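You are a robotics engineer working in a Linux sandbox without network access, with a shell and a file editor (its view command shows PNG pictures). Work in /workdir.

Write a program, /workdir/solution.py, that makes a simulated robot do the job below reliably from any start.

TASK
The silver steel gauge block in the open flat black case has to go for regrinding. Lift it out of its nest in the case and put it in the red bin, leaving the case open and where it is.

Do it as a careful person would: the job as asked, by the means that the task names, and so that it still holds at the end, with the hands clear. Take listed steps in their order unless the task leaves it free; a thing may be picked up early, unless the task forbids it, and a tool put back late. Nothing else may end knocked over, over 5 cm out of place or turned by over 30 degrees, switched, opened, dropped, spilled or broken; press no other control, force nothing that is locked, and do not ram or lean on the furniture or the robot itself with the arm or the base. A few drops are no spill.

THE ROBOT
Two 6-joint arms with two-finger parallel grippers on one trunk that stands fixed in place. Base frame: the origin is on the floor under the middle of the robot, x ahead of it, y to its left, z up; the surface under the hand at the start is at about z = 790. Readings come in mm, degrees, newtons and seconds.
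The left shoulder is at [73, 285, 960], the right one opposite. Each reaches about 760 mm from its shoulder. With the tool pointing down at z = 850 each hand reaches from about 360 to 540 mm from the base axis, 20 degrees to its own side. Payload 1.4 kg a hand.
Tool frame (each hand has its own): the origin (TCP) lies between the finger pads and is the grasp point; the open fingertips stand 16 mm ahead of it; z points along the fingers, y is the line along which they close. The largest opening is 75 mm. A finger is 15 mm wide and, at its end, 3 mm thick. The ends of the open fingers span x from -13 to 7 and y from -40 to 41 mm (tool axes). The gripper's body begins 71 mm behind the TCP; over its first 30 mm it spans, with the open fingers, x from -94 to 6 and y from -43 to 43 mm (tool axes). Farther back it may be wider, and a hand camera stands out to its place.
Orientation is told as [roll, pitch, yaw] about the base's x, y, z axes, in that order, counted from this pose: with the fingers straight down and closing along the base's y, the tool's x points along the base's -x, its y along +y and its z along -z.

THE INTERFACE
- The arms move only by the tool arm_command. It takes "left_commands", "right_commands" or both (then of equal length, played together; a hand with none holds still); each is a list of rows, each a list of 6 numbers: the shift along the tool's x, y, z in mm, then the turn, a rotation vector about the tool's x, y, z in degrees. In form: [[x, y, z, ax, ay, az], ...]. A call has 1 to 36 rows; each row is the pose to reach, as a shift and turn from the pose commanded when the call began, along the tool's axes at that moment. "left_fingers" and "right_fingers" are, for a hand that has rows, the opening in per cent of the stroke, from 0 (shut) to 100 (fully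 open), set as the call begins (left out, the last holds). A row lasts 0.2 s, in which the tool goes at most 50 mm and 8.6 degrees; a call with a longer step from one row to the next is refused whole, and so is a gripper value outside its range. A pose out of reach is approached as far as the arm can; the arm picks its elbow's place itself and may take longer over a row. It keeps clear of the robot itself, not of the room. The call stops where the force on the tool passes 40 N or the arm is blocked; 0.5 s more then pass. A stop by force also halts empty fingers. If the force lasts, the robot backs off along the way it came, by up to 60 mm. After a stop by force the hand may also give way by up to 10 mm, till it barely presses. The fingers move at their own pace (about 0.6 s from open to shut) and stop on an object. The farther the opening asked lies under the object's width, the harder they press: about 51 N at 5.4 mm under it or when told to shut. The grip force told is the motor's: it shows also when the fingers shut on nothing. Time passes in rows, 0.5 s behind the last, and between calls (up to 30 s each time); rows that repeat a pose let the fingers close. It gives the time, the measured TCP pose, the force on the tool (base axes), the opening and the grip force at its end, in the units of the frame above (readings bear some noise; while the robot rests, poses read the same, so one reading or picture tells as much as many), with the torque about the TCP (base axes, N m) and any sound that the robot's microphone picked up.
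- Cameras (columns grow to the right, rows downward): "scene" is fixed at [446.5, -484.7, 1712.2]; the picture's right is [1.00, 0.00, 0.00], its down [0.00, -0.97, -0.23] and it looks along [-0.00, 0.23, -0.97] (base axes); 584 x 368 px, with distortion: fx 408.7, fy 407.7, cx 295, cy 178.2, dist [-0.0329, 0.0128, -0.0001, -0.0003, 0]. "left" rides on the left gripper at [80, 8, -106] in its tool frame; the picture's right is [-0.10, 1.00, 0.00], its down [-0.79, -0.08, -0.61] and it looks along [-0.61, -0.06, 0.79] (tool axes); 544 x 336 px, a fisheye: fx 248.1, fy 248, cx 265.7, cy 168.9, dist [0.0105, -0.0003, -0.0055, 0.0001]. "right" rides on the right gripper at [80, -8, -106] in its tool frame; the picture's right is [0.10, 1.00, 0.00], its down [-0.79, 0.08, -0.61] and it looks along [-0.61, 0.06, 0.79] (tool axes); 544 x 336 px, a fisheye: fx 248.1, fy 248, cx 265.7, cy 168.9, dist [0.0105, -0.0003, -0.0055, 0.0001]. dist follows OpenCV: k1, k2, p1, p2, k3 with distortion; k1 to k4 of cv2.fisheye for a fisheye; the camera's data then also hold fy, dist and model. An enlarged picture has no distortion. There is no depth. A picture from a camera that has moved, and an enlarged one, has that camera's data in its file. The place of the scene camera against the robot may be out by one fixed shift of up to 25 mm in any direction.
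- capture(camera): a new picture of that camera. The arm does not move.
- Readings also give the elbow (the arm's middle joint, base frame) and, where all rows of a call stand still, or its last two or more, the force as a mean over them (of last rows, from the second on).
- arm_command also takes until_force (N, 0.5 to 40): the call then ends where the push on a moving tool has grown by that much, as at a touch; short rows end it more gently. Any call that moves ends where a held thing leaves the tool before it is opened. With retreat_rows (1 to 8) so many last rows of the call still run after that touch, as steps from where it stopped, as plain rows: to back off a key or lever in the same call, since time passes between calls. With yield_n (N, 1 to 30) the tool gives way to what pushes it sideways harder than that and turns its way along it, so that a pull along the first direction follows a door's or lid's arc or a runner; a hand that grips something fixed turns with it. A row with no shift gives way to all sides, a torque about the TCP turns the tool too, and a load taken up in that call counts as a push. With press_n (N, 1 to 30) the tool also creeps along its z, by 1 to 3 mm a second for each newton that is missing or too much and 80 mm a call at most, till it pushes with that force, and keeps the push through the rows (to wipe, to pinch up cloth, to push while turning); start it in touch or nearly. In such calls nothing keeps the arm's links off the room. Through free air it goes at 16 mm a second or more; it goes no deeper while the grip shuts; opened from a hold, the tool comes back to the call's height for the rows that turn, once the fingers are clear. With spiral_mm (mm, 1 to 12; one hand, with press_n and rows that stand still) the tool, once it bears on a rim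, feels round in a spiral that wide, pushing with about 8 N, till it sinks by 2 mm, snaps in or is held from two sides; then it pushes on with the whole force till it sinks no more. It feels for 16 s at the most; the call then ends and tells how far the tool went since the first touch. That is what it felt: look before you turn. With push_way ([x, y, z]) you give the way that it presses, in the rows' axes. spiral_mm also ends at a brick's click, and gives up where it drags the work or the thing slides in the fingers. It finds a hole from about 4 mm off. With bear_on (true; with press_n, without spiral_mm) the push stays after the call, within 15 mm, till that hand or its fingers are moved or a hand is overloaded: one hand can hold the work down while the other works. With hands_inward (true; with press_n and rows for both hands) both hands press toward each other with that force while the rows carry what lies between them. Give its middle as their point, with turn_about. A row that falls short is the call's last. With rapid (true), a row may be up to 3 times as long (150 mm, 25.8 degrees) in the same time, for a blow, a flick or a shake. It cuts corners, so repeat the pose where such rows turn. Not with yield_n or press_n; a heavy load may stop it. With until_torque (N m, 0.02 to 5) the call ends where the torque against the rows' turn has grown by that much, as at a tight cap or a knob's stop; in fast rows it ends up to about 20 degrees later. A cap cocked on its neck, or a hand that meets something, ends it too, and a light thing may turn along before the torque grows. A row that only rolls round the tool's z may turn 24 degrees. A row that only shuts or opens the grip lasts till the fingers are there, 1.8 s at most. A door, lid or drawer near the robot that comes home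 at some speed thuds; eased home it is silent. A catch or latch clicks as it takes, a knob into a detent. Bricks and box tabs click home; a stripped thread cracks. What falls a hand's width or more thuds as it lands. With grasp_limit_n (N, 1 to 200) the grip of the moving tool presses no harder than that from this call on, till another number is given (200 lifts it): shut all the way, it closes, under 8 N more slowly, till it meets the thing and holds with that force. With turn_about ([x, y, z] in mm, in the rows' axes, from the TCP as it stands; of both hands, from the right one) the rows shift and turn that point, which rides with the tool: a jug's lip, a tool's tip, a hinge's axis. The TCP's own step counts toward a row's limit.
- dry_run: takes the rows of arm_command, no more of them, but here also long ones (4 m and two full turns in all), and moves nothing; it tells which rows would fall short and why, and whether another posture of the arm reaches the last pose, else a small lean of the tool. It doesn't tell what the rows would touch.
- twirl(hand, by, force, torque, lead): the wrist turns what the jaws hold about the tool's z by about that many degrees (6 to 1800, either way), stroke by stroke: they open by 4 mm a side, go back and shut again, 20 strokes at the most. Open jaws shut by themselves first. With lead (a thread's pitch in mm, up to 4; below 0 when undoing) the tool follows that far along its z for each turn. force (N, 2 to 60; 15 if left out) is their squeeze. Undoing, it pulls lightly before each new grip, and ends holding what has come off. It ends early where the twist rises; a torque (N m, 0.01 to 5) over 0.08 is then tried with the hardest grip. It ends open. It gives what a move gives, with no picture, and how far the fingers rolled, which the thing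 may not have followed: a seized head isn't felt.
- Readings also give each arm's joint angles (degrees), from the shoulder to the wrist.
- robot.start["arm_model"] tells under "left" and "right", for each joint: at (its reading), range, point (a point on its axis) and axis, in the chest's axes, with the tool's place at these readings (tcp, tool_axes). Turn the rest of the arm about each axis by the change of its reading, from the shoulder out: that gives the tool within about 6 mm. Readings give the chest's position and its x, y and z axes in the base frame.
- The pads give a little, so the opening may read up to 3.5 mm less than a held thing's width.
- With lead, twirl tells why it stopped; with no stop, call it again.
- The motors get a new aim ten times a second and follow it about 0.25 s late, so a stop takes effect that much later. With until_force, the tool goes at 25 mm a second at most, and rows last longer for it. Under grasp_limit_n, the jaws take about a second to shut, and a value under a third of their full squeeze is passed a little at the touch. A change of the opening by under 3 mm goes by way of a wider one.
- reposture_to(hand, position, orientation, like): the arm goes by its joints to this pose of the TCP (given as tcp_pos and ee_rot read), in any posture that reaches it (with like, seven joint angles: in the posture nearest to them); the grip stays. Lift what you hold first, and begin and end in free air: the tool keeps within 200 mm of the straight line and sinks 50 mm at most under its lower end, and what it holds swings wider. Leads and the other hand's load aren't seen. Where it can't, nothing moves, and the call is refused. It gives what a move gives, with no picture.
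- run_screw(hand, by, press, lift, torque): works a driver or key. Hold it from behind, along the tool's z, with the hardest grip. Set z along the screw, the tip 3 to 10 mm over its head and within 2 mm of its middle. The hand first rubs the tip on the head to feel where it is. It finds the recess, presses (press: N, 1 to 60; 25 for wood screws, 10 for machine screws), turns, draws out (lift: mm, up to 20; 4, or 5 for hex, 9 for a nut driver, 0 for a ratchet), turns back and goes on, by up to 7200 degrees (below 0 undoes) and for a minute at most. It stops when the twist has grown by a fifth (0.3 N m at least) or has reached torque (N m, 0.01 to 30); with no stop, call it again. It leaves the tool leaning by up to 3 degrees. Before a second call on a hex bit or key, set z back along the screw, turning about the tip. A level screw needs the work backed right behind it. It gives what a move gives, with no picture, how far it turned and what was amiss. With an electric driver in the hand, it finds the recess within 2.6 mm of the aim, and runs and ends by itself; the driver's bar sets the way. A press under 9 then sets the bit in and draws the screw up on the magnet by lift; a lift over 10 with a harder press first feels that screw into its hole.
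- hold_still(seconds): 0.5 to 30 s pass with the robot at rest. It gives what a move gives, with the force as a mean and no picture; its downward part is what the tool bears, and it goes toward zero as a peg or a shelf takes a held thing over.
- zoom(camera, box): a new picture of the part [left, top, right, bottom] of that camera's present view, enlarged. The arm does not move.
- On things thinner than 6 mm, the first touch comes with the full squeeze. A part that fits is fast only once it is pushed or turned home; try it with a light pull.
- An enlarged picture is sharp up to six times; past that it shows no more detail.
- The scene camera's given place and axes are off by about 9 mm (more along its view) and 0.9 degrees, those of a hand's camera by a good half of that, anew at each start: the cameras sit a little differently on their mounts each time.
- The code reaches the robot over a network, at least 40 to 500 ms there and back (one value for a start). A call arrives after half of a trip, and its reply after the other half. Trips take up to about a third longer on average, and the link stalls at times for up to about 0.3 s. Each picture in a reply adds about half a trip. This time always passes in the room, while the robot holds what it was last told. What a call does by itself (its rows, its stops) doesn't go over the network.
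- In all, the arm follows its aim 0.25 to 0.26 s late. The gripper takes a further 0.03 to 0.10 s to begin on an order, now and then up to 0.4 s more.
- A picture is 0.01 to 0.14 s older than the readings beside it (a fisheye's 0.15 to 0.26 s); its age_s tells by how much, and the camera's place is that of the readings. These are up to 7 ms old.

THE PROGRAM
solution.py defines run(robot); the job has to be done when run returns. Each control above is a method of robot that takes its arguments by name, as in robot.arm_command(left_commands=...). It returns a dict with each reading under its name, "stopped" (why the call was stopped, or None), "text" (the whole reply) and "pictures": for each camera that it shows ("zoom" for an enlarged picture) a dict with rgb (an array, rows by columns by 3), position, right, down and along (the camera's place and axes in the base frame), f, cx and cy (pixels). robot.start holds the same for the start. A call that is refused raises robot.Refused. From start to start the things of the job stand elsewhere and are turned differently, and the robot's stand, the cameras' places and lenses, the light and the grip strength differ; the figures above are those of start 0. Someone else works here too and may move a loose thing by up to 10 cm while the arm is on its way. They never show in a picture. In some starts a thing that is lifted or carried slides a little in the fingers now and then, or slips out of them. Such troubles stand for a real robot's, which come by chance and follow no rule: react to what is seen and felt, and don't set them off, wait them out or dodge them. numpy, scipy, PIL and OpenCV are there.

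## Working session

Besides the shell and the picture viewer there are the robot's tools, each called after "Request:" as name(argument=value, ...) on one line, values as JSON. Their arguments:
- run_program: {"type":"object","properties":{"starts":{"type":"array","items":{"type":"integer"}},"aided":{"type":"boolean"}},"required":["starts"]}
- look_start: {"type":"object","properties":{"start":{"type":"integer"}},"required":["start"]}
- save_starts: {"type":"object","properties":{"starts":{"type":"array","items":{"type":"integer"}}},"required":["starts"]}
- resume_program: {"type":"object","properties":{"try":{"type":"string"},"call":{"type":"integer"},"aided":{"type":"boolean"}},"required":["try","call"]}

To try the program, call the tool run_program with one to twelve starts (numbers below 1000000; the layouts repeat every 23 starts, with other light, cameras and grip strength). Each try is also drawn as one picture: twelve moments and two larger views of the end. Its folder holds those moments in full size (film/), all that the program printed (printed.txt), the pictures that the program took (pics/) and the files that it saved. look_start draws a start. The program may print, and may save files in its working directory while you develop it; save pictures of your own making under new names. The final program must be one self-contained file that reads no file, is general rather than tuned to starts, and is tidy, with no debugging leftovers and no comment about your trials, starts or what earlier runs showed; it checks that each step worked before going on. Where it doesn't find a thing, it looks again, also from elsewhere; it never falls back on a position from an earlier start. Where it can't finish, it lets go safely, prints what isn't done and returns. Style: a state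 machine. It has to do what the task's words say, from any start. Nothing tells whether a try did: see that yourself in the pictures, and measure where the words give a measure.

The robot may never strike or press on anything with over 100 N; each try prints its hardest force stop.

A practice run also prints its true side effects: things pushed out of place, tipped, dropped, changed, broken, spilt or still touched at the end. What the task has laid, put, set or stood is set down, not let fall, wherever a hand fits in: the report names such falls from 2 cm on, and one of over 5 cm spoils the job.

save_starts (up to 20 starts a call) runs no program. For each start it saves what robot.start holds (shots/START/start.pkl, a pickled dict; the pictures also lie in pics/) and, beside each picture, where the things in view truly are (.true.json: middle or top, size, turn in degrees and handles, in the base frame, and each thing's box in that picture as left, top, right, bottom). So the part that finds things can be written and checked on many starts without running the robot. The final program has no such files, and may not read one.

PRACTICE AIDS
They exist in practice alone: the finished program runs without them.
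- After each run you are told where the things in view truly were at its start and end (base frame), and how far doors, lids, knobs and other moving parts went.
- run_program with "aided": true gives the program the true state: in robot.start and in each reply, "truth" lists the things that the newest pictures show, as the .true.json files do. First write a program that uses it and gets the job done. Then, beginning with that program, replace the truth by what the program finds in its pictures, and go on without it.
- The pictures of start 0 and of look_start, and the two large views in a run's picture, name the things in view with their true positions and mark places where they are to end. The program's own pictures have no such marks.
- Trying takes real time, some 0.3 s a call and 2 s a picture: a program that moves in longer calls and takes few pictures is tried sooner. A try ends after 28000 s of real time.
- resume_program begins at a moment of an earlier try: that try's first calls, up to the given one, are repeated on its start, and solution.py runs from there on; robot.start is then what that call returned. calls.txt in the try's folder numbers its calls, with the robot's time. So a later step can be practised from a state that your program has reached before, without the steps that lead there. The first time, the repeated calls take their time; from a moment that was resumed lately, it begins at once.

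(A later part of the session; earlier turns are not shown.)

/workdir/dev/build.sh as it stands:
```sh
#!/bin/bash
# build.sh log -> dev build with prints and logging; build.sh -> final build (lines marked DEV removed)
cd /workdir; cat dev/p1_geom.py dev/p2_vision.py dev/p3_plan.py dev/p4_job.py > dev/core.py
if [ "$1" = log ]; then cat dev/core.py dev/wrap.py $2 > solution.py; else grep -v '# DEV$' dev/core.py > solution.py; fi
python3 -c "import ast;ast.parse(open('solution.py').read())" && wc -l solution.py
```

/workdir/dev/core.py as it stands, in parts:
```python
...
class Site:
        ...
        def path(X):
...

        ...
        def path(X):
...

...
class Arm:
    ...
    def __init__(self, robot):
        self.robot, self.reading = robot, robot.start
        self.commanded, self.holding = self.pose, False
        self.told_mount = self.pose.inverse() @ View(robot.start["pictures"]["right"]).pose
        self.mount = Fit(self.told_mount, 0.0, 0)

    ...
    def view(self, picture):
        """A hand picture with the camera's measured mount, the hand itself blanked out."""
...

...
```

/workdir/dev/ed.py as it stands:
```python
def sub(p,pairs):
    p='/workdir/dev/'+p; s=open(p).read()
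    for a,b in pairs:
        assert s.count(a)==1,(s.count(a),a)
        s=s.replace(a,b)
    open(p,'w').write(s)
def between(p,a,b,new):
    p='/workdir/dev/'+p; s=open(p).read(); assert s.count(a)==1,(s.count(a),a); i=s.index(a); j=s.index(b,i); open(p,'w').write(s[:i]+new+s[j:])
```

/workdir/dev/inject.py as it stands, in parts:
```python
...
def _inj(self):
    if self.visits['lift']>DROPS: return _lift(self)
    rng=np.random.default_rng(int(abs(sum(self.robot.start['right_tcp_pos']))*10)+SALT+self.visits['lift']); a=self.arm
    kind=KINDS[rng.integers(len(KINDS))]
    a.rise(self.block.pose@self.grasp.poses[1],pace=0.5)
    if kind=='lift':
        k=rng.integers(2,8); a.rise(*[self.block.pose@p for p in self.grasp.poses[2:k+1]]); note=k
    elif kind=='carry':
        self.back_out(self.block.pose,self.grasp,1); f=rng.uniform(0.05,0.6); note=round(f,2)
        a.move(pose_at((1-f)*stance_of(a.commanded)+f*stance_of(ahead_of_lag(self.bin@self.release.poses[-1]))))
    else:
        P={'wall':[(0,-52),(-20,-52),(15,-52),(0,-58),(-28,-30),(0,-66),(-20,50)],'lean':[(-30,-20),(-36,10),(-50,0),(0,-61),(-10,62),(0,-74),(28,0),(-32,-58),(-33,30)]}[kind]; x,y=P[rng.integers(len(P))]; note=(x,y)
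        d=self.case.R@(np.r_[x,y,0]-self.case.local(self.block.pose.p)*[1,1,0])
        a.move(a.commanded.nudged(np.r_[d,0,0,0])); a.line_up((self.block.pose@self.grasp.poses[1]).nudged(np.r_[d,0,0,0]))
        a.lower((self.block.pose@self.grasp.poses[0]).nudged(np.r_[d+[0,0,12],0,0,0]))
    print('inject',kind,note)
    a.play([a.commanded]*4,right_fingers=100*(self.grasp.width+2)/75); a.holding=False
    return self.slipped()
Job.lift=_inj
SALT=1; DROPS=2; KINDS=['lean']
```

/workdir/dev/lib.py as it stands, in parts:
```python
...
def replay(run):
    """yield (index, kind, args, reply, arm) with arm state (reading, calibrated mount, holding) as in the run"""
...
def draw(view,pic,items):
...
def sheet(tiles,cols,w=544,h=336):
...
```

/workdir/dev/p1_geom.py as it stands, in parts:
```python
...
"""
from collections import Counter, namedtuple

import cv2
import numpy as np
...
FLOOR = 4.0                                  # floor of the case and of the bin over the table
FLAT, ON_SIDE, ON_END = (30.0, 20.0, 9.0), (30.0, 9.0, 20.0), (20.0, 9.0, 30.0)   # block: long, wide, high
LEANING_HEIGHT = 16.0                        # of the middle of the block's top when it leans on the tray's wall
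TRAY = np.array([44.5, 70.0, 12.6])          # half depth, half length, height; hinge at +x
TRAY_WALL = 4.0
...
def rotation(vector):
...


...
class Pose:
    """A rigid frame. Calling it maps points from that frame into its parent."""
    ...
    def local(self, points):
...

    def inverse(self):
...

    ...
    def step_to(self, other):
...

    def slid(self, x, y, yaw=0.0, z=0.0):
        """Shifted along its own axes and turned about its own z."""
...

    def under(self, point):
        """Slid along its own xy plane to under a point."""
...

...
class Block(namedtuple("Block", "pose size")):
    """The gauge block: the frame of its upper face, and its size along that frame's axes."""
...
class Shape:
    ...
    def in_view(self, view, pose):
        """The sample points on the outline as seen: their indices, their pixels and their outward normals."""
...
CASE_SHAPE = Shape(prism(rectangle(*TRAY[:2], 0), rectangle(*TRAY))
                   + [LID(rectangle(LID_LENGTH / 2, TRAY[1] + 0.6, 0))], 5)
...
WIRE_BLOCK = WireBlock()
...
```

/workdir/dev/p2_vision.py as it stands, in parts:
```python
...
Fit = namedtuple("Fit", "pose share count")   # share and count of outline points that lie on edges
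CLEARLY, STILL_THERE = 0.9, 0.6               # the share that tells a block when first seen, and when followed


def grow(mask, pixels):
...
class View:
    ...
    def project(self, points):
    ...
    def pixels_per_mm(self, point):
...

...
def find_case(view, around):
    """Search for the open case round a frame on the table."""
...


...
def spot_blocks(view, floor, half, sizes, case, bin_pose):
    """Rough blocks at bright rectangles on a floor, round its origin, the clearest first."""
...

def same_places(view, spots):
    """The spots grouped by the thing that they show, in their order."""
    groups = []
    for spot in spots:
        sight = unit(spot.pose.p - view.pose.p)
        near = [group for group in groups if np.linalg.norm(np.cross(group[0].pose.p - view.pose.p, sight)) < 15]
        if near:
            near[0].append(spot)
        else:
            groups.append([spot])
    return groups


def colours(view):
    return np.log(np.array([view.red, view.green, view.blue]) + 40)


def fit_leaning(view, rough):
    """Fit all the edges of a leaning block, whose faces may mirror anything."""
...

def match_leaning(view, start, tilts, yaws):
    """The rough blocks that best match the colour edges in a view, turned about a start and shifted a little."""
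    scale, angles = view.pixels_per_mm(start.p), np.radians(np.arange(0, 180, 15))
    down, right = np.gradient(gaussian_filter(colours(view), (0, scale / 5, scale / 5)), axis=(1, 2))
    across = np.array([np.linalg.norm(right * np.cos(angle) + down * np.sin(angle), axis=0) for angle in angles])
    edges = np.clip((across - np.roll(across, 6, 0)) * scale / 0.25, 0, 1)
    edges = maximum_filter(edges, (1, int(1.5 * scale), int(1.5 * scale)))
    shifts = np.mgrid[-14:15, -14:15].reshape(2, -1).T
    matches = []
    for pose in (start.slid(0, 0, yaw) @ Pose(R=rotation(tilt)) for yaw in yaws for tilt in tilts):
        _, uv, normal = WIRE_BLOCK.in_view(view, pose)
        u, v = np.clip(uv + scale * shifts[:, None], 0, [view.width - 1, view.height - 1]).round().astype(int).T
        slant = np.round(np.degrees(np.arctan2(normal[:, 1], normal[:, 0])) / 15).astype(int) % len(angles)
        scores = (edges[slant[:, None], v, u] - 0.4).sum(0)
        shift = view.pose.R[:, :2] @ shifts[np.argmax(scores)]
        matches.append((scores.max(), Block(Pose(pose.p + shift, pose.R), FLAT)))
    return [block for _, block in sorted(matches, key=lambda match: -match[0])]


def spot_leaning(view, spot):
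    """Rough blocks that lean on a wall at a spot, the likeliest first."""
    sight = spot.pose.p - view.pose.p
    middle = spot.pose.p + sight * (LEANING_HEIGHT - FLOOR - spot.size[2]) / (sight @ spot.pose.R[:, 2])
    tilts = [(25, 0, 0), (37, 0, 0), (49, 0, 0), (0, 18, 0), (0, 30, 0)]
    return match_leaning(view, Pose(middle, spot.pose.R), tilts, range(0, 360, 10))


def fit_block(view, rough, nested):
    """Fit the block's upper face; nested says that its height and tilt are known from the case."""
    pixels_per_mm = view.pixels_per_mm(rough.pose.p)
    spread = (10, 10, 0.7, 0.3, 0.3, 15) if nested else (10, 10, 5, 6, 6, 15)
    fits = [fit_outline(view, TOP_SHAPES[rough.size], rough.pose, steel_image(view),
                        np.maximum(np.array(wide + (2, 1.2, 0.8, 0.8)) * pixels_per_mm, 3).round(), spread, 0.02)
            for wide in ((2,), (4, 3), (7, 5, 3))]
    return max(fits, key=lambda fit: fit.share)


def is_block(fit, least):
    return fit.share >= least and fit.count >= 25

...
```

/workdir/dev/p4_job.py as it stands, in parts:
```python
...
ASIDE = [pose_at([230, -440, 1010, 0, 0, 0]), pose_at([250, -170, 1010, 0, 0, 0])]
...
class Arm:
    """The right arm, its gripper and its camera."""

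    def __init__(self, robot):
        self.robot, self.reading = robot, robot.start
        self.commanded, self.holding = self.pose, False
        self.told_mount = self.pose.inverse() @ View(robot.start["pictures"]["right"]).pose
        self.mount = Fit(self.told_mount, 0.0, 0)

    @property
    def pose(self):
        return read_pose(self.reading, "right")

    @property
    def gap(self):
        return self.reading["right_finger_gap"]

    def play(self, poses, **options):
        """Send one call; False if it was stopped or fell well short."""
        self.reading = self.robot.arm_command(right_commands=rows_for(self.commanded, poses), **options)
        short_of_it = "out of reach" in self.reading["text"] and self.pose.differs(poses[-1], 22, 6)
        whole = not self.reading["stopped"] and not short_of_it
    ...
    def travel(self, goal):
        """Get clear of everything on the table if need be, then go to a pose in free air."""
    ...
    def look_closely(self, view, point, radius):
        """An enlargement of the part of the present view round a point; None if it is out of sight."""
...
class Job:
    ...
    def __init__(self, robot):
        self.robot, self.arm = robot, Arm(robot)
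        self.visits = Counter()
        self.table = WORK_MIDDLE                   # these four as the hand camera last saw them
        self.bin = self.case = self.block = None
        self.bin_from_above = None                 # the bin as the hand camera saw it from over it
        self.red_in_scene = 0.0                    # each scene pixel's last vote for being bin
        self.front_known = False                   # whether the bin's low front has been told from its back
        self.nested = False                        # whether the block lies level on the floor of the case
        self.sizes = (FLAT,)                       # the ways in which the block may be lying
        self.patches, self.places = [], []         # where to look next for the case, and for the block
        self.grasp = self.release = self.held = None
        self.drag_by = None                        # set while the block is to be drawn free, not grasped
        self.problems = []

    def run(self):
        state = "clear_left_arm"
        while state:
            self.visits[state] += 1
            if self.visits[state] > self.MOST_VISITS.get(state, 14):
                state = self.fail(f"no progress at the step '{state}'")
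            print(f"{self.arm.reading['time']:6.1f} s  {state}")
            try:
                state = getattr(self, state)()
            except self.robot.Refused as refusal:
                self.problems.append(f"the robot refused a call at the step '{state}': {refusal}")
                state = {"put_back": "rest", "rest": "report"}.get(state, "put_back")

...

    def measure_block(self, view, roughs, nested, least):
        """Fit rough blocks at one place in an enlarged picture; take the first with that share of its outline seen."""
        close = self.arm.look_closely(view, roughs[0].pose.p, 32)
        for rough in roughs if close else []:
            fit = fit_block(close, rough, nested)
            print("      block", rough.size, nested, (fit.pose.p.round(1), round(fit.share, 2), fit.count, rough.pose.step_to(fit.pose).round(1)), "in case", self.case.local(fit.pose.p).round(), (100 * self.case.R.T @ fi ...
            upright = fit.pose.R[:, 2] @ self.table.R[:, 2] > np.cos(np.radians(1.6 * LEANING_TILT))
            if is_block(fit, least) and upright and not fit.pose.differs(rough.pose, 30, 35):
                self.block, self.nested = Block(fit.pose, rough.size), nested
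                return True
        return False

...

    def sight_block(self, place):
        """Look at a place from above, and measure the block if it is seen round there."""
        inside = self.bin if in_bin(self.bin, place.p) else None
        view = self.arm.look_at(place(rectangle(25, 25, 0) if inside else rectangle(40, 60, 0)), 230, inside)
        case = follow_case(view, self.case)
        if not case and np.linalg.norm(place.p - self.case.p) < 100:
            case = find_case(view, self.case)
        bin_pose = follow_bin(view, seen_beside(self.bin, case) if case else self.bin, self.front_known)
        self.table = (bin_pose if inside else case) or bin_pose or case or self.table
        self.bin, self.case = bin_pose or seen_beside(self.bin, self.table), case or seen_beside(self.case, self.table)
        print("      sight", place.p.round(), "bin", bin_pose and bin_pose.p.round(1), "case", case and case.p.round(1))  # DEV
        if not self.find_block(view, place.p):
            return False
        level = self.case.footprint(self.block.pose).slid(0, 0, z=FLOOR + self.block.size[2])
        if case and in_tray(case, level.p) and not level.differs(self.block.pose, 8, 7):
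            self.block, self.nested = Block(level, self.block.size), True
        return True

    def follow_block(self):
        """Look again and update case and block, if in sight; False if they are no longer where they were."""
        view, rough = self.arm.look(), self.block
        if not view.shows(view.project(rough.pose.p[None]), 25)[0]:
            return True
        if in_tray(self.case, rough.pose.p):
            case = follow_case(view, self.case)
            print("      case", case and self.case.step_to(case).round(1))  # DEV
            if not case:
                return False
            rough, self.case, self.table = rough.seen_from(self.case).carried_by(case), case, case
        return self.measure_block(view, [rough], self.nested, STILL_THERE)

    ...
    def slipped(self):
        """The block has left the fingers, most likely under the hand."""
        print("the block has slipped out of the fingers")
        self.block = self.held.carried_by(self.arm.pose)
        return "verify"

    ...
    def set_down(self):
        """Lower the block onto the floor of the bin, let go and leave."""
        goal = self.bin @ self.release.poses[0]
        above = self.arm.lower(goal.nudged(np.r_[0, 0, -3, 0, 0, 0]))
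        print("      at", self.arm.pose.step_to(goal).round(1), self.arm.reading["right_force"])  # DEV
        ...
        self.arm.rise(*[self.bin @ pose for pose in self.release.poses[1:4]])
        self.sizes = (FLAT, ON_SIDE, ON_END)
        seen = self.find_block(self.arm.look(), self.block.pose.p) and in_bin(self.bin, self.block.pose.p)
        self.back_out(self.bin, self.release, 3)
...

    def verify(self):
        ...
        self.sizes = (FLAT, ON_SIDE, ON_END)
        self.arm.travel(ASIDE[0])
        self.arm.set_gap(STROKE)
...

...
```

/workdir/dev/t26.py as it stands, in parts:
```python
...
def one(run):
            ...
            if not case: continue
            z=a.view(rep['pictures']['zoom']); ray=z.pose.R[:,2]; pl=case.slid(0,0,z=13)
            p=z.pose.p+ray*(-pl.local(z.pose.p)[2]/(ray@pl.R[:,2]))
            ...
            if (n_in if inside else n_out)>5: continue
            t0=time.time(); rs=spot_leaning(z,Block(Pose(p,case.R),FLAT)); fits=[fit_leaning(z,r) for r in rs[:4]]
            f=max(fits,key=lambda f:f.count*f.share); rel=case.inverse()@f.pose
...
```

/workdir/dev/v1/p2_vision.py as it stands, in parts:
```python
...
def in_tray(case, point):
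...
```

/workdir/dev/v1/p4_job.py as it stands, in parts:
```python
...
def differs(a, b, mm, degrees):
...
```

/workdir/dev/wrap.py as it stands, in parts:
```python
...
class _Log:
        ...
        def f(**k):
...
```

```bash
cd /workdir && sed -i 's|ray=z.pose.R\[:,2\];|ray=z.pose.R@np.r_[(np.array([z.width,z.height])/2-z.centre)/z.focal,1];|; s/Pool(4)/Pool(2)/' dev/t26.py && python3 dev/t26.py 023_start58 025_start59 025_start60 025_start61 025_start62 025_start63 025_start64 022_start47 2>&1 | grep -v fingers
```

```text
IN  023_start58 32 true [-13.  38.   8.] 6.0 0 | [0.7, 0.64, 0.49, 0.5] n 82 mid [-17.  37.  12.] tilt 15 0.5s
IN  023_start58 36 true [-13.  38.   8.] 6.0 0 | [0.85, 0.84, 0.7, 0.73] n 77 mid [-16.  38.  10.] tilt 19 0.3s
IN  023_start58 74 true [-27.  20.  13.] 13.0 19 | [0.69, 0.59, 0.52, 0.49] n 81 mid [-31.  19.  27.] tilt 23 0.4s
IN  023_start58 104 true [-27.  20.  13.] 13.0 19 | [0.71, 0.7, 0.57, 0.47] n 83 mid [-37.  18.  21.] tilt 16 0.4s
IN  023_start58 118 true [-27.  20.  13.] 13.0 19 | [0.54, 0.44, 0.56, 0.61] n 71 mid [-35.  19.  27.] tilt 19 0.4s
IN  025_start59 49 true [-25. -20.   8.] 0.0 0 | [0.66, 0.74, 0.76, 0.73] n 85 mid [-26. -20.  13.] tilt 20 0.4s
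IN  025_start59 84 true [-25.  27.   8.] 4.0 0 | [0.88, 0.86, 0.77, 0.58] n 103 mid [-28.  27.  13.] tilt 10 0.4s
IN  025_start60 53 true [  0. -60.  13.] 0.0 35 | [1.0, 1.0, 0.69, 0.69] n 117 mid [ -1. -59.  13.] tilt 34 0.4s
IN  025_start60 67 true [  0. -60.  13.] 0.0 35 | [0.98, 0.99, 0.57, 0.59] n 116 mid [ -2. -61.  12.] tilt 34 0.6s
IN  025_start60 80 true [  0. -60.  13.] 0.0 35 | [1.0, 1.0, 0.56, 0.58] n 117 mid [ -1. -59.  14.] tilt 34 0.4s
IN  025_start60 84 true [  0. -60.  13.] 0.0 35 | [0.89, 0.87, 0.89, 0.87] n 104 mid [ -1. -60.  13.] tilt 34 0.4s
IN  025_start60 90 true [  0. -60.  13.] 0.0 35 | [0.98, 0.56, 0.98, 0.59] n 115 mid [ -1. -60.  14.] tilt 34 0.4s
IN  025_start61 53 true [  0. -79.  10.] 1.0 47 | [0.98, 0.98, 0.98, 0.58] n 115 mid [  1. -79.  10.] tilt 46 0.4s
IN  025_start61 59 true [  0. -79.  10.] 1.0 47 | [0.81, 0.81, 0.51, 0.8] n 95 mid [  0. -79.  11.] tilt 46 0.4s
IN  025_start61 77 true [  0. -79.  10.] 1.0 47 | [0.97, 0.97, 0.5, 0.97] n 114 mid [  0. -79.  10.] tilt 46 0.4s
IN  025_start61 83 true [  0. -79.  10.] 1.0 47 | [0.98, 0.98, 0.98, 0.6] n 115 mid [  0. -79.  11.] tilt 46 0.4s
IN  025_start61 88 true [  0. -79.  10.] 1.0 47 | [0.4, 0.4, 0.31, 0.35] n 47 mid [ 22. -80.  23.] tilt 20 0.4s
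IN  025_start62 114 true [-55.   4.  13.] -24.0 151 | [0.94, 0.95, 0.75, 0.95] n 93 mid [-58.   3.  19.] tilt 27 0.4s
IN  025_start63 54 true [24. -2.  8.] 0.0 0 | [0.68, 0.68, 0.65, 0.6] n 80 mid [19. -2. 12.] tilt 17 0.4s
IN  025_start63 98 true [-31.  30.  14.] 0.0 21 | [0.87, 0.87, 0.87, 0.52] n 102 mid [-34.  30.  17.] tilt 21 0.4s
IN  025_start63 103 true [-31.  30.  14.] 0.0 21 | [0.91, 0.91, 0.91, 0.46] n 106 mid [-33.  30.  17.] tilt 22 0.4s
IN  025_start63 124 true [-31.  30.  14.] 0.0 21 | [0.83, 0.82, 0.83, 0.52] n 97 mid [-34.  30.  18.] tilt 22 0.4s
IN  025_start63 130 true [-31.  30.  14.] 0.0 21 | [0.87, 0.87, 0.88, 0.51] n 103 mid [-33.  30.  18.] tilt 22 0.4s
IN  025_start64 72 true [27. -2.  8.] 0.0 0 | [0.61, 0.38, 0.72, 0.61] n 84 mid [20. -2. 11.] tilt 11 0.3s
IN  025_start64 110 true [ -2. -96.   4.] 181.0 180 | [0.54, 0.44, 0.46, 0.53] n 49 mid [ -9. -97.  12.] tilt 15 0.3s
IN  022_start47 31 true [-10.  18.   8.] 6.0 0 | [0.66, 0.75, 0.68, 0.69] n 88 mid [-10.  18.  14.] tilt 18 0.4s
IN  022_start47 71 true [  4. -67.  17.] 6.0 0 | [0.75, 0.8, 0.71, 0.9] n 105 mid [  6. -66.  15.] tilt 2 0.4s
IN  022_start47 98 true [  4. -58.  14.] 84.0 90 | [0.46, 0.46, 0.41, 0.42] n 45 mid [  9. -59.  21.] tilt 29 0.4s
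IN  022_start47 124 true [  3. -59.  14.] 68.0 90 | [0.42, 0.64, 0.56, 0.31] n 63 mid [ 13. -55.  23.] tilt 44 0.4s
IN  022_start47 150 true [  3. -54.   8.] 186.0 180 | [0.91, 0.59, 0.91, 0.86] n 83 mid [  5. -54.  13.] tilt 22 0.4s
out 023_start58 64 true [-27.  20.  13.] 13.0 19 | [0.63, 0.68, 0.71, 0.85] n 83 mid [ 54. -47.  15.] tilt 37 0.4s
out 023_start58 65 true [-27.  20.  13.] 13.0 19 | [0.57, 0.76, 0.53, 0.62] n 64 mid [44.  3. 28.] tilt 42 0.3s
out 023_start58 66 true [-27.  20.  13.] 13.0 19 | [0.66, 0.85, 0.65, 0.68] n 77 mid [ 58. -48.  12.] tilt 37 0.5s
out 023_start58 67 true [-27.  20.  13.] 13.0 19 | [0.64, 0.46, 0.69, 0.55] n 58 mid [46. 50. 25.] tilt 44 0.4s
out 023_start58 71 true [-27.  20.  13.] 13.0 19 | [0.62, 0.72, 0.53, 0.57] n 71 mid [ 31. -32.  24.] tilt 53 0.4s
out 025_start60 65 true [  0. -60.  13.] 0.0 35 | [0.5, 0.5, 0.51, 0.43] n 60 mid [19. 60. 17.] tilt 55 0.7s
out 025_start60 66 true [  0. -60.  13.] 0.0 35 | [0.54, 0.35, 0.35, 0.38] n 63 mid [-4. 61. 15.] tilt 54 0.7s
out 025_start60 79 true [  0. -60.  13.] 0.0 35 | [0.53, 0.41, 0.42, 0.4] n 62 mid [ 5. 62. 19.] tilt 53 0.4s
out 025_start60 89 true [  0. -60.  13.] 0.0 35 | [0.55, 0.39, 0.3, 0.41] n 64 mid [ 6. 62. 20.] tilt 54 0.4s
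out 025_start60 102 true [  0. -60.  13.] 0.0 35 | [0.57, 0.38, 0.33, 0.43] n 67 mid [ 6. 61. 20.] tilt 54 0.3s
out 025_start61 57 true [  0. -79.  10.] 1.0 47 | [0.34, 0.29, 0.41, 0.22] n 48 mid [26. 43. 21.] tilt 43 0.4s
out 025_start61 87 true [  0. -79.  10.] 1.0 47 | [0.38, 0.22, 0.26, 0.24] n 35 mid [16. 52. 24.] tilt 32 0.4s
out 025_start61 93 true [  0. -79.  10.] 1.0 47 | [0.4, 0.4, 0.39, 0.4] n 47 mid [25. 40. 24.] tilt 54 0.4s
out 025_start61 100 true [  0. -79.  10.] 1.0 47 | [0.53, 0.37, 0.44, 0.26] n 52 mid [-61. -56.  21.] tilt 45 0.4s
out 025_start61 105 true [  0. -79.  10.] 1.0 47 | [0.47, 0.59, 0.57, 0.38] n 69 mid [-35. -68.  18.] tilt 16 0.3s
out 025_start62 113 true [-55.   4.  13.] -24.0 151 | [0.53, 0.42, 0.49, 0.47] n 57 mid [23. 38. 25.] tilt 34 0.4s
out 025_start63 96 true [-31.  30.  14.] 0.0 21 | [0.44, 0.38, 0.33, 0.35] n 44 mid [29. 32. 26.] tilt 47 0.4s
out 025_start63 97 true [-31.  30.  14.] 0.0 21 | [0.62, 0.56, 0.43, 0.52] n 72 mid [-30.  55.   9.] tilt 34 0.4s
out 025_start63 102 true [-31.  30.  14.] 0.0 21 | [0.3, 0.38, 0.43, 0.36] n 44 mid [26. 43. 22.] tilt 42 0.4s
out 025_start63 122 true [-31.  30.  14.] 0.0 21 | [0.5, 0.76, 0.71, 0.4] n 64 mid [35. 37. 22.] tilt 50 0.4s
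out 025_start63 123 true [-31.  30.  14.] 0.0 21 | [0.5, 0.54, 0.3, 0.26] n 59 mid [-14.  55.  10.] tilt 32 0.4s
out 025_start64 67 true [27. -2.  8.] 0.0 0 | [0.32, 0.3, 0.47, 0.29] n 55 mid [11. 52. 23.] tilt 37 0.3s
out 025_start64 68 true [27. -2.  8.] 0.0 0 | [0.18, 0.28, 0.14, 0.27] n 33 mid [ 22. -83.   5.] tilt 24 0.3s
out 025_start64 109 true [ -2. -96.   4.] 181.0 180 | [0.35, 0.35, 0.51, 0.33] n 60 mid [11. 49. 25.] tilt 32 0.3s
out 022_start47 97 true [  4. -58.  14.] 84.0 90 | [0.55, 0.82, 0.4, 0.43] n 69 mid [ 38. -33.  16.] tilt 52 0.4s
```

```bash
cd /workdir && python3 - <<'E'
import sys; sys.path.insert(0,'dev')
from lib import *
R=pickle.load(open('/tmp/r26.pkl','rb'))
sheet([R[i][2] for i in (2,3,4,12,17,19,30,32)],4,420,420)
E
```

```text
(no output)
```

View /tmp/a.png

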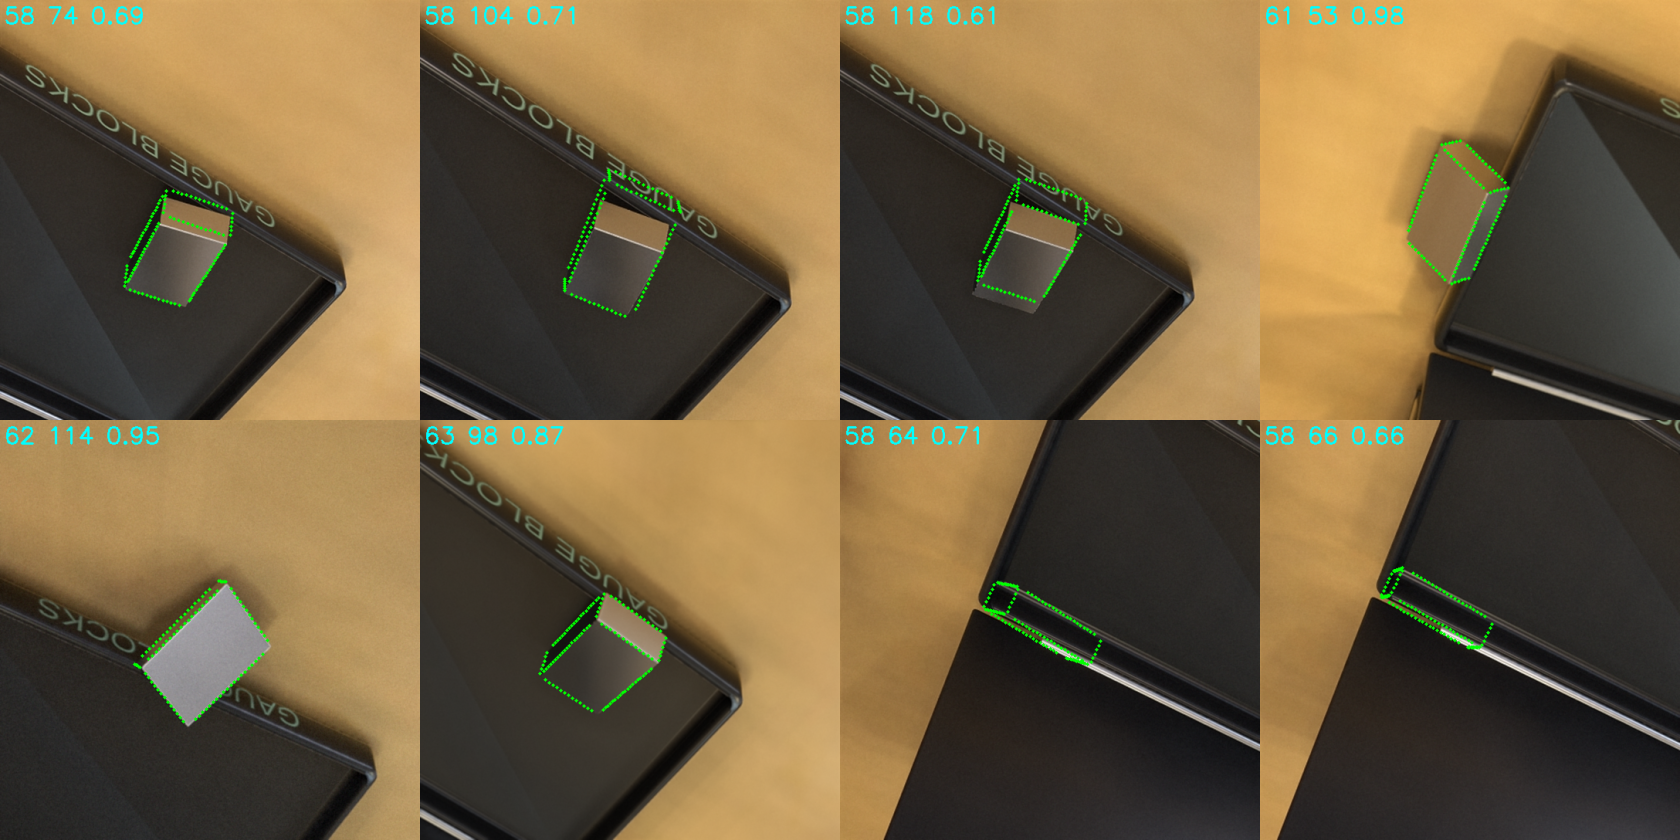

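```bash
cd /workdir/dev && python3 - <<'E'
from ed import *
between('p2_vision.py',"def match_leaning(","def fit_block(",'''def spot_leaning(view, spot):
    """Rough blocks that lean on a wall at a spot: turned and shifted every way, the best matches to the edges."""
    scale, angles = view.pixels_per_mm(spot.pose.p), np.radians(np.arange(0, 180, 15))
    down, right = np.gradient(gaussian_filter(colours(view), (0, scale / 5, scale / 5)), axis=(1, 2))
    across = np.array([np.linalg.norm(right * np.cos(angle) + down * np.sin(angle), axis=0) for angle in angles])
    edges = np.clip((across - np.roll(across, len(angles) // 2, 0)) * 4 * scale, 0, 1)
    edges = maximum_filter(edges, (1, int(1.5 * scale), int(1.5 * scale)))
    sight, shifts, matches = spot.pose.p - view.pose.p, np.mgrid[-14:15, -14:15].reshape(2, -1).T, []
    for height, yaw, tilt in product(LEANING_HEIGHTS, range(0, 360, 10), LEANING_TILTS):
        middle = spot.pose.p + sight * (height - FLOOR - spot.size[2]) / (sight @ spot.pose.R[:, 2])
        pose = Pose(middle, spot.pose.slid(0, 0, yaw).R @ rotation(tilt))
        _, uv, normal = WIRE_BLOCK.in_view(view, pose)
        u, v = np.clip(uv + scale * shifts[:, None], 0, [view.width - 1, view.height - 1]).round().astype(int).T
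        slant = np.round(np.arctan2(normal[:, 1], normal[:, 0]) / angles[1]).astype(int) % len(angles)
        scores = (edges[slant[:, None], v, u] - 0.4).sum(0)
        matches.append((scores.max(), Pose(middle + view.pose.R[:, :2] @ shifts[np.argmax(scores)], pose.R)))
    return [Block(pose, FLAT) for _, pose in sorted(matches, key=lambda match: -match[0])[:6]]


''')
sub('p1_geom.py',[("LEANING_HEIGHT = 16.0                        # of the middle of the block's top when it leans on the tray's wall\n",
"LEANING_HEIGHTS = (3, 16, 29)                # where the top of a block that leans on the tray's wall may be seen\nLEANING_TILTS = ((25, 0, 0), (37, 0, 0), (49, 0, 0), (0, 18, 0), (0, 30, 0))\n"),
("from collections import Counter, namedtuple\n","from collections import Counter, namedtuple\nfrom itertools import product\n")])
E
cd /workdir && dev/build.sh log dev/inject.py && sed -i 's/for r in rs\[:4\]/for r in rs/' dev/t26.py && python3 dev/t26.py 023_start58 025_start59 025_start60 025_start61 025_start62 025_start63 025_start64 022_start47 2>&1 | grep -v fingers | cut -c1-150
```

```text
1502 solution.py
IN  023_start58 32 true [-13.  38.   8.] 6.0 0 | [0.7, 0.72, 0.7, 0.64, 0.49, 0.65] n 84 mid [-14.  39.   9.] tilt 12 0.9s
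IN  023_start58 36 true [-13.  38.   8.] 6.0 0 | [0.79, 0.86, 0.78, 0.85, 0.7, 0.84] n 78 mid [-10.  39.   9.] tilt 17 0.8s
IN  023_start58 74 true [-27.  20.  13.] 13.0 19 | [0.56, 0.69, 0.64, 0.59, 0.52, 0.53] n 81 mid [-31.  19.  27.] tilt 23 0.8s
IN  023_start58 104 true [-27.  20.  13.] 13.0 19 | [0.61, 0.71, 0.59, 0.67, 0.7, 0.59] n 83 mid [-37.  18.  21.] tilt 16 0.9s
IN  023_start58 118 true [-27.  20.  13.] 13.0 19 | [0.43, 0.6, 0.54, 0.54, 0.56, 0.44] n 70 mid [-38.  17.  34.] tilt 33 0.7s
IN  025_start59 49 true [-25. -20.   8.] 0.0 0 | [0.75, 0.67, 0.66, 0.87, 0.74, 0.64] n 85 mid [-25. -18.   7.] tilt 11 0.9s
IN  025_start59 84 true [-25.  27.   8.] 4.0 0 | [0.74, 0.88, 0.78, 0.86, 0.76, 0.58] n 103 mid [-28.  27.  13.] tilt 10 0.8s
IN  025_start60 53 true [  0. -60.  13.] 0.0 35 | [1.0, 1.0, 0.99, 1.0, 0.77, 0.62] n 117 mid [  1. -59.  10.] tilt 33 0.8s
IN  025_start60 67 true [  0. -60.  13.] 0.0 35 | [0.98, 0.86, 0.86, 0.99, 0.76, 0.57] n 116 mid [ -2. -61.  12.] tilt 34 0.8s
IN  025_start60 80 true [  0. -60.  13.] 0.0 35 | [0.9, 1.0, 0.87, 1.0, 0.75, 0.56] n 117 mid [ -1. -59.  14.] tilt 34 0.8s
IN  025_start60 84 true [  0. -60.  13.] 0.0 35 | [0.89, 0.87, 0.89, 0.88, 0.85, 0.89] n 104 mid [ -1. -60.  13.] tilt 34 0.9s
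IN  025_start60 90 true [  0. -60.  13.] 0.0 35 | [0.98, 0.86, 0.85, 0.98, 0.56, 0.78] n 115 mid [ -1. -60.  14.] tilt 34 0.8s
IN  025_start61 53 true [  0. -79.  10.] 1.0 47 | [0.98, 0.98, 0.98, 0.98, 0.84, 0.98] n 115 mid [  1. -79.  10.] tilt 46 0.8s
IN  025_start61 59 true [  0. -79.  10.] 1.0 47 | [0.8, 0.81, 0.79, 0.53, 0.81, 0.56] n 95 mid [  0. -79.  11.] tilt 46 0.8s
IN  025_start61 77 true [  0. -79.  10.] 1.0 47 | [0.97, 0.95, 0.96, 0.97, 0.9, 0.9] n 114 mid [  0. -79.  10.] tilt 46 0.8s
IN  025_start61 83 true [  0. -79.  10.] 1.0 47 | [0.97, 0.98, 0.97, 0.98, 0.98, 0.7] n 115 mid [  0. -79.  11.] tilt 46 0.8s
IN  025_start61 88 true [  0. -79.  10.] 1.0 47 | [0.37, 0.4, 0.4, 0.23, 0.33, 0.38] n 47 mid [ 22. -80.  23.] tilt 20 0.8s
IN  025_start62 114 true [-55.   4.  13.] -24.0 151 | [0.94, 0.95, 0.95, 0.96, 0.75, 0.82] n 94 mid [-59.   3.  21.] tilt 30 0.8s
IN  025_start63 54 true [24. -2.  8.] 0.0 0 | [0.64, 0.75, 0.68, 0.68, 0.71, 0.65] n 88 mid [27. -1. 10.] tilt 16 0.8s
IN  025_start63 98 true [-31.  30.  14.] 0.0 21 | [0.89, 0.87, 0.87, 0.64, 0.87, 0.89] n 104 mid [-33.  30.  16.] tilt 21 0.8s
IN  025_start63 103 true [-31.  30.  14.] 0.0 21 | [0.89, 0.91, 0.63, 0.91, 0.71, 0.91] n 106 mid [-33.  30.  17.] tilt 22 0.8s
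IN  025_start63 124 true [-31.  30.  14.] 0.0 21 | [0.83, 0.82, 0.83, 0.83, 0.82, 0.71] n 97 mid [-33.  30.  17.] tilt 22 0.7s
IN  025_start63 130 true [-31.  30.  14.] 0.0 21 | [0.9, 0.87, 0.87, 0.9, 0.67, 0.63] n 105 mid [-33.  30.  16.] tilt 21 0.7s
IN  025_start64 72 true [27. -2.  8.] 0.0 0 | [0.63, 0.61, 0.6, 0.79, 0.93, 0.37] n 109 mid [26. -2. 10.] tilt 5 0.8s
IN  025_start64 110 true [ -2. -96.   4.] 181.0 180 | [0.7, 0.65, 0.59, 0.68, 0.55, 0.54] n 82 mid [  1. -96.   0.] tilt 23 0.7s
IN  022_start47 31 true [-10.  18.   8.] 6.0 0 | [0.73, 0.67, 0.66, 0.75, 0.68, 0.66] n 88 mid [-10.  18.  14.] tilt 18 0.8s
IN  022_start47 71 true [  4. -67.  17.] 6.0 0 | [0.72, 0.75, 0.61, 0.8, 0.71, 0.77] n 88 mid [  5. -66.  15.] tilt 24 0.8s
IN  022_start47 98 true [  4. -58.  14.] 84.0 90 | [0.5, 0.46, 0.56, 0.44, 0.43, 0.66] n 65 mid [ -1. -62.  35.] tilt 30 0.8s
IN  022_start47 124 true [  3. -59.  14.] 68.0 90 | [0.39, 0.51, 0.39, 0.61, 0.64, 0.48] n 63 mid [ 13. -55.  23.] tilt 44 0.8s
IN  022_start47 150 true [  3. -54.   8.] 186.0 180 | [0.76, 0.8, 0.61, 0.37, 0.91, 0.86] n 83 mid [  5. -54.  14.] tilt 22 0.8s
out 023_start58 64 true [-27.  20.  13.] 13.0 19 | [0.65, 0.63, 0.8, 0.68, 0.66, 0.68] n 80 mid [ 68. -47.   2.] tilt 38 0.8s
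out 023_start58 65 true [-27.  20.  13.] 13.0 19 | [0.6, 0.57, 0.54, 0.38, 0.74, 0.83] n 70 mid [ 40. -11.  31.] tilt 43 0.8s
out 023_start58 66 true [-27.  20.  13.] 13.0 19 | [0.66, 0.64, 0.7, 0.85, 0.72, 0.85] n 84 mid [ 72. -46.  -2.] tilt 39 0.8s
out 023_start58 67 true [-27.  20.  13.] 13.0 19 | [0.56, 0.67, 0.77, 0.49, 0.46, 0.55] n 78 mid [52. 53. 19.] tilt 36 0.8s
out 023_start58 71 true [-27.  20.  13.] 13.0 19 | [0.66, 0.69, 0.73, 0.76, 0.69, 0.75] n 88 mid [ 27. -35.  32.] tilt 53 0.8s
out 025_start60 65 true [  0. -60.  13.] 0.0 35 | [0.5, 0.53, 0.65, 0.44, 0.5, 0.43] n 76 mid [13. 53. 29.] tilt 55 0.9s
out 025_start60 66 true [  0. -60.  13.] 0.0 35 | [0.4, 0.58, 0.46, 0.35, 0.38, 0.32] n 68 mid [ 1. 60. 17.] tilt 55 0.8s
out 025_start60 79 true [  0. -60.  13.] 0.0 35 | [0.52, 0.53, 0.58, 0.41, 0.38, 0.46] n 68 mid [-5. 54. 33.] tilt 54 0.7s
out 025_start60 89 true [  0. -60.  13.] 0.0 35 | [0.55, 0.4, 0.58, 0.38, 0.38, 0.75] n 63 mid [ -8.  84. -15.] tilt 58 0.8s
out 025_start60 102 true [  0. -60.  13.] 0.0 35 | [0.53, 0.52, 0.48, 0.37, 0.38, 0.37] n 62 mid [16. 70.  6.] tilt 54 0.8s
out 025_start61 57 true [  0. -79.  10.] 1.0 47 | [0.31, 0.34, 0.37, 0.36, 0.39, 0.4] n 47 mid [36. 49. 11.] tilt 55 0.8s
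out 025_start61 87 true [  0. -79.  10.] 1.0 47 | [0.34, 0.38, 0.33, 0.27, 0.26, 0.4] n 47 mid [32. 46. 14.] tilt 53 0.7s
out 025_start61 93 true [  0. -79.  10.] 1.0 47 | [0.29, 0.38, 0.38, 0.4, 0.38, 0.46] n 54 mid [15. 38. 36.] tilt 43 0.8s
out 025_start61 100 true [  0. -79.  10.] 1.0 47 | [0.5, 0.51, 0.53, 0.37, 0.38, 0.36] n 52 mid [-61. -56.  21.] tilt 45 0.8s
out 025_start61 105 true [  0. -79.  10.] 1.0 47 | [0.47, 0.53, 0.46, 0.57, 0.55, 0.54] n 67 mid [-35. -67.  16.] tilt 16 0.7s
out 025_start62 113 true [-55.   4.  13.] -24.0 151 | [0.39, 0.44, 0.52, 0.48, 0.46, 0.44] n 47 mid [35. 50.  8.] tilt 42 0.8s
out 025_start63 96 true [-31.  30.  14.] 0.0 21 | [0.44, 0.44, 0.43, 0.32, 0.38, 0.44] n 52 mid [20. 28. 39.] tilt 49 0.7s
out 025_start63 97 true [-31.  30.  14.] 0.0 21 | [0.61, 0.62, 0.56, 0.59, 0.44, 0.52] n 72 mid [-30.  55.   9.] tilt 34 0.7s
out 025_start63 102 true [-31.  30.  14.] 0.0 21 | [0.3, 0.29, 0.29, 0.36, 0.41, 0.43] n 48 mid [18. 35. 33.] tilt 51 0.7s
out 025_start63 122 true [-31.  30.  14.] 0.0 21 | [0.57, 0.76, 0.79, 0.5, 0.7, 0.54] n 66 mid [40. 39. 17.] tilt 50 0.8s
out 025_start63 123 true [-31.  30.  14.] 0.0 21 | [0.56, 0.52, 0.5, 0.32, 0.44, 0.38] n 66 mid [-31.  51.  19.] tilt 32 0.8s
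out 025_start64 67 true [27. -2.  8.] 0.0 0 | [0.32, 0.31, 0.31, 0.3, 0.36, 0.33] n 33 mid [29. 45. 14.] tilt 44 0.8s
out 025_start64 68 true [27. -2.  8.] 0.0 0 | [0.31, 0.18, 0.15, 0.28, 0.19, 0.27] n 36 mid [ 16. -80.  33.] tilt 16 0.8s
out 025_start64 109 true [ -2. -96.   4.] 181.0 180 | [0.51, 0.35, 0.28, 0.35, 0.32, 0.29] n 60 mid [23. 60. 12.] tilt 32 0.8s
out 022_start47 97 true [  4. -58.  14.] 84.0 90 | [0.51, 0.55, 0.64, 0.44, 0.7, 0.74] n 62 mid [ 30. -35.  27.] tilt 51 0.8s
```

```bash
cd /workdir && python3 - <<'E' 2>&1 | grep -v fingers
import sys; sys.path.insert(0,'dev')
from lib import *
for i,n,k,rep,a in replay('023_start58'):
    if i==69: v=a.view(rep['pictures']['right'])
    if i==74: z=a.view(rep['pictures']['zoom']); pic=rep['pictures']['zoom']; break
case=find_case(v,Pose([550,-77,790])); print('case',case.p,case.R[:,2]*100,z.focal,z.centre,z.width,z.height)
s=544/420
uv=np.array([[1243-1088,644-420],[1316-1088,665-420],[1274-1088,726-420],[1214-1088,708-420],[1253-1088,617-420],[1316-1088,631-420]])*s
P=np.array([[-15,10,0],[-15,-10,0],[15,-10,0],[15,10,0],[-15,10,-9],[-15,-10,-9]],float)
K=np.array([[z.focal[0],0,z.centre[0]],[0,z.focal[1],z.centre[1]],[0,0,1]])
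for sg in (1,-1):
    Q=P*[1,sg,1]; ok,r,t=cv2.solvePnP(Q,uv,K,None,flags=cv2.SOLVEPNP_SQPNP)
    pose=z.pose@Pose(t.ravel(),cv2.Rodrigues(r)[0]); rel=case.inverse()@pose
    print(abs(z.project(pose(Q))-uv).max(),rel.p,rel.R[:,2]*100,rel.R[:,0]*100); f=fit_leaning(z,Block(pose,FLAT)); print(f.share,f.count,pose.step_to(f.pose))
    if abs(z.project(pose(Q))-uv).max()<15: good=f.pose
im=draw(v,{'rgb':np.dstack([v.red,v.green,v.blue]).astype(np.uint8)},[(CASE_SHAPE,case,(0,255,0))])
im2=np.array(pic['rgb']).copy()
for u in WIRE_BLOCK.in_view(z,good)[1]: cv2.circle(im2,tuple(int(x) for x in u),1,(0,255,0),-1)
sheet([im[:200,140:340],im2],2,600,600)
E
```

```text
case [537.1 -89.  766. ] [ -2.4   1.  100. ] [1209.6 1209.6] [ 16.8 947.4] 544 544
5.54904150421666 [-30.2  18.2  34.5] [ 87.   47.1 -14.7] [ 31.5 -29.9  90.1]
0.5128205128205128 60 [-0.1  0.2  0.9 -1.7 -0.  -2.6]
4.199825594875506 [-28.5  19.5  31.7] [47.4  7.9 87.7] [ 84.6  23.6 -47.9]
0.9572649572649573 112 [ 0.5  0.2 -0.4  0.3 -0.5 -1.3]
```

View /tmp/a.png

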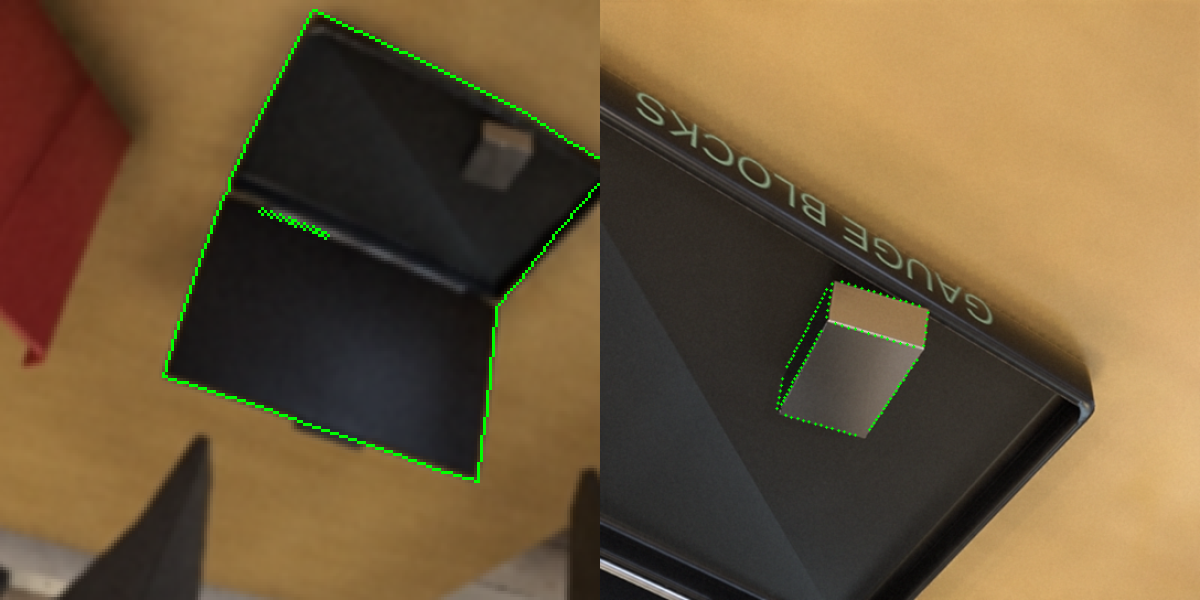

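```bash
cd /workdir/dev && python3 - <<'E'
from ed import *
sub('p2_vision.py',[("np.mgrid[-14:15, -14:15]","np.mgrid[-21:22:1.25, -21:22:1.25]"),
("CLEARLY, STILL_THERE = 0.9, 0.6               # the share that tells a block when first seen, and when followed\n",
"CLEARLY, STILL_THERE = 0.9, 0.6               # the share that tells a block when first seen, and when followed\nLEANING_CLEARLY = 92                          # the count that tells a leaning block\n")])
between('p2_vision.py',"def same_places(","def colours(","")
between('p4_job.py','    def measure_block(','    def sight_block(','''    def measure_block(self, view, rough, nested, least):
        """Fit the block in an enlarged picture; True if at least that share of its outline is seen."""
        close = self.arm.look_closely(view, rough.pose.p, 32)
        fit = close and (fit_leaning(close, rough) if self.leans else fit_block(close, rough, nested))
        print("      block", rough.size, nested, self.leans, fit and (fit.pose.p.round(1), round(fit.share, 2), fit.count, rough.pose.step_to(fit.pose).round(1), "in case", self.case.local(fit.pose.p).round(), (100 * self.case.R.T @ fit.pose.R[:, 2]).round()))  # DEV
        if not fit or not is_block(fit, least) or fit.pose.differs(rough.pose, 30, 35):
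            return False
        self.block, self.nested = Block(fit.pose, rough.size), nested
        return True

    def measure_leaning(self, view, spot):
        """Fit the block at a spot beside the tray's wall, leaning on it; True if it is clearly there."""
        at_wall = abs(max(abs(self.case.local(spot.pose.p)[:2]) - TRAY[:2])) < FLAT[0]
        close = self.fallen and at_wall and self.arm.look_closely(view, spot.pose.p, 45)
        fit = close and max((fit_leaning(close, rough) for rough in spot_leaning(close, spot)), key=lambda fit: fit.count)
        print("      leaning", fit and (round(fit.share, 2), fit.count, "in case", self.case.local(fit.pose.p).round(), (100 * self.case.R.T @ fit.pose.R[:, 2]).round()))  # DEV
        if not fit or fit.count < LEANING_CLEARLY:
            return False
        self.block, self.nested, self.leans = Block(fit.pose, FLAT), False, True
        return True

    def find_block(self, view, point):
        """Spot and measure the block round a point in a hand view: lying flat, else leaning, else standing."""
        floor = self.table.under(point).slid(0, 0, z=FLOOR)
        wide = self.arm.look_closely(view, floor.p, 120) or view
        spots = spot_blocks(wide, floor, 120, self.sizes, self.case, self.bin)[:5]
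        spots.sort(key=lambda spot: not in_tray(self.case, spot.pose.p))
        self.leans = False
        return (any(self.measure_block(view, spot, False, CLEARLY) for spot in spots if spot.size == FLAT)
                or any(self.measure_leaning(view, spot) for spot in spots)
                or any(self.measure_block(view, spot, False, CLEARLY) for spot in spots if spot.size != FLAT))

''')
sub('p4_job.py',[("self.measure_block(view, [rough], self.nested, STILL_THERE)","self.measure_block(view, rough, self.nested, STILL_THERE)"),
("        self.sizes = (FLAT,)                       # the ways in which the block may be lying\n",
 "        self.leans = False                         # whether it leans on the tray's wall\n        self.fallen = False                        # whether it has left the fingers, and may lie any way up\n"),
("        self.sizes = (FLAT, ON_SIDE, ON_END)\n        seen =","        self.fallen = True\n        seen ="),
("        self.sizes = (FLAT, ON_SIDE, ON_END)\n        self.arm.travel(ASIDE[0])","        self.arm.travel(ASIDE[0])"),
('''        print("the block has slipped out of the fingers")
''','''        print("the block has slipped out of the fingers")
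        self.fallen = True
'''),
("    def run(self):",'''    @property
    def sizes(self):
        return (FLAT, ON_SIDE, ON_END) if self.fallen else (FLAT,)

    def run(self):'''),
("            self.block, self.nested = Block(level, self.block.size), True","            self.block, self.nested, self.leans = Block(level, self.block.size), True, False"),
])
sub('inject.py',[("k=rng.integers(2,8)","k=rng.integers(5,8)"),("SALT=1; DROPS=2; KINDS=['lean']","SALT=2; DROPS=3; KINDS=['lift','lift','carry','lean']"),("f=rng.uniform(0.05,0.6)","f=rng.uniform(0.05,0.4)")])
E
cd /workdir && dev/build.sh log dev/inject.py && python3 dev/t26.py 023_start58 2>&1 | grep -v fingers | cut -c1-150
```

```text
1503 solution.py
IN  023_start58 32 true [-13.  38.   8.] 6.0 0 | [0.72, 0.7, 0.72, 0.5, 0.46, 0.42] n 84 mid [-14.  39.   9.] tilt 11 1.1s
IN  023_start58 36 true [-13.  38.   8.] 6.0 0 | [0.86, 0.79, 0.7, 0.79, 0.31, 0.52] n 78 mid [-10.  39.   9.] tilt 17 1.0s
IN  023_start58 74 true [-27.  20.  13.] 13.0 19 | [0.96, 0.96, 0.97, 0.96, 0.74, 0.97] n 113 mid [-30.  20.  26.] tilt 28 1.0s
IN  023_start58 104 true [-27.  20.  13.] 13.0 19 | [0.96, 0.68, 0.69, 0.96, 0.96, 0.7] n 112 mid [-29.  20.  16.] tilt 17 1.0s
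IN  023_start58 118 true [-27.  20.  13.] 13.0 19 | [0.97, 0.97, 0.97, 0.97, 0.97, 0.97] n 113 mid [-30.  20.  27.] tilt 28 1.0s
out 023_start58 64 true [-27.  20.  13.] 13.0 19 | [0.64, 0.69, 0.65, 0.72, 0.76, 0.7] n 84 mid [ 68. -47.   2.] tilt 37 0.9s
out 023_start58 65 true [-27.  20.  13.] 13.0 19 | [0.6, 0.6, 0.57, 0.43, 0.74, 0.66] n 77 mid [ 36. -13.  33.] tilt 36 1.0s
out 023_start58 66 true [-27.  20.  13.] 13.0 19 | [0.6, 0.63, 0.68, 0.77, 0.81, 0.81] n 79 mid [ 35. -32.  34.] tilt 36 1.0s
out 023_start58 67 true [-27.  20.  13.] 13.0 19 | [0.64, 0.7, 0.81, 0.5, 0.55, 0.81] n 68 mid [42. 22. 30.] tilt 43 1.0s
out 023_start58 71 true [-27.  20.  13.] 13.0 19 | [0.56, 0.54, 0.65, 0.48, 0.62, 0.45] n 76 mid [ 45. -51.   1.] tilt 53 1.0s
```

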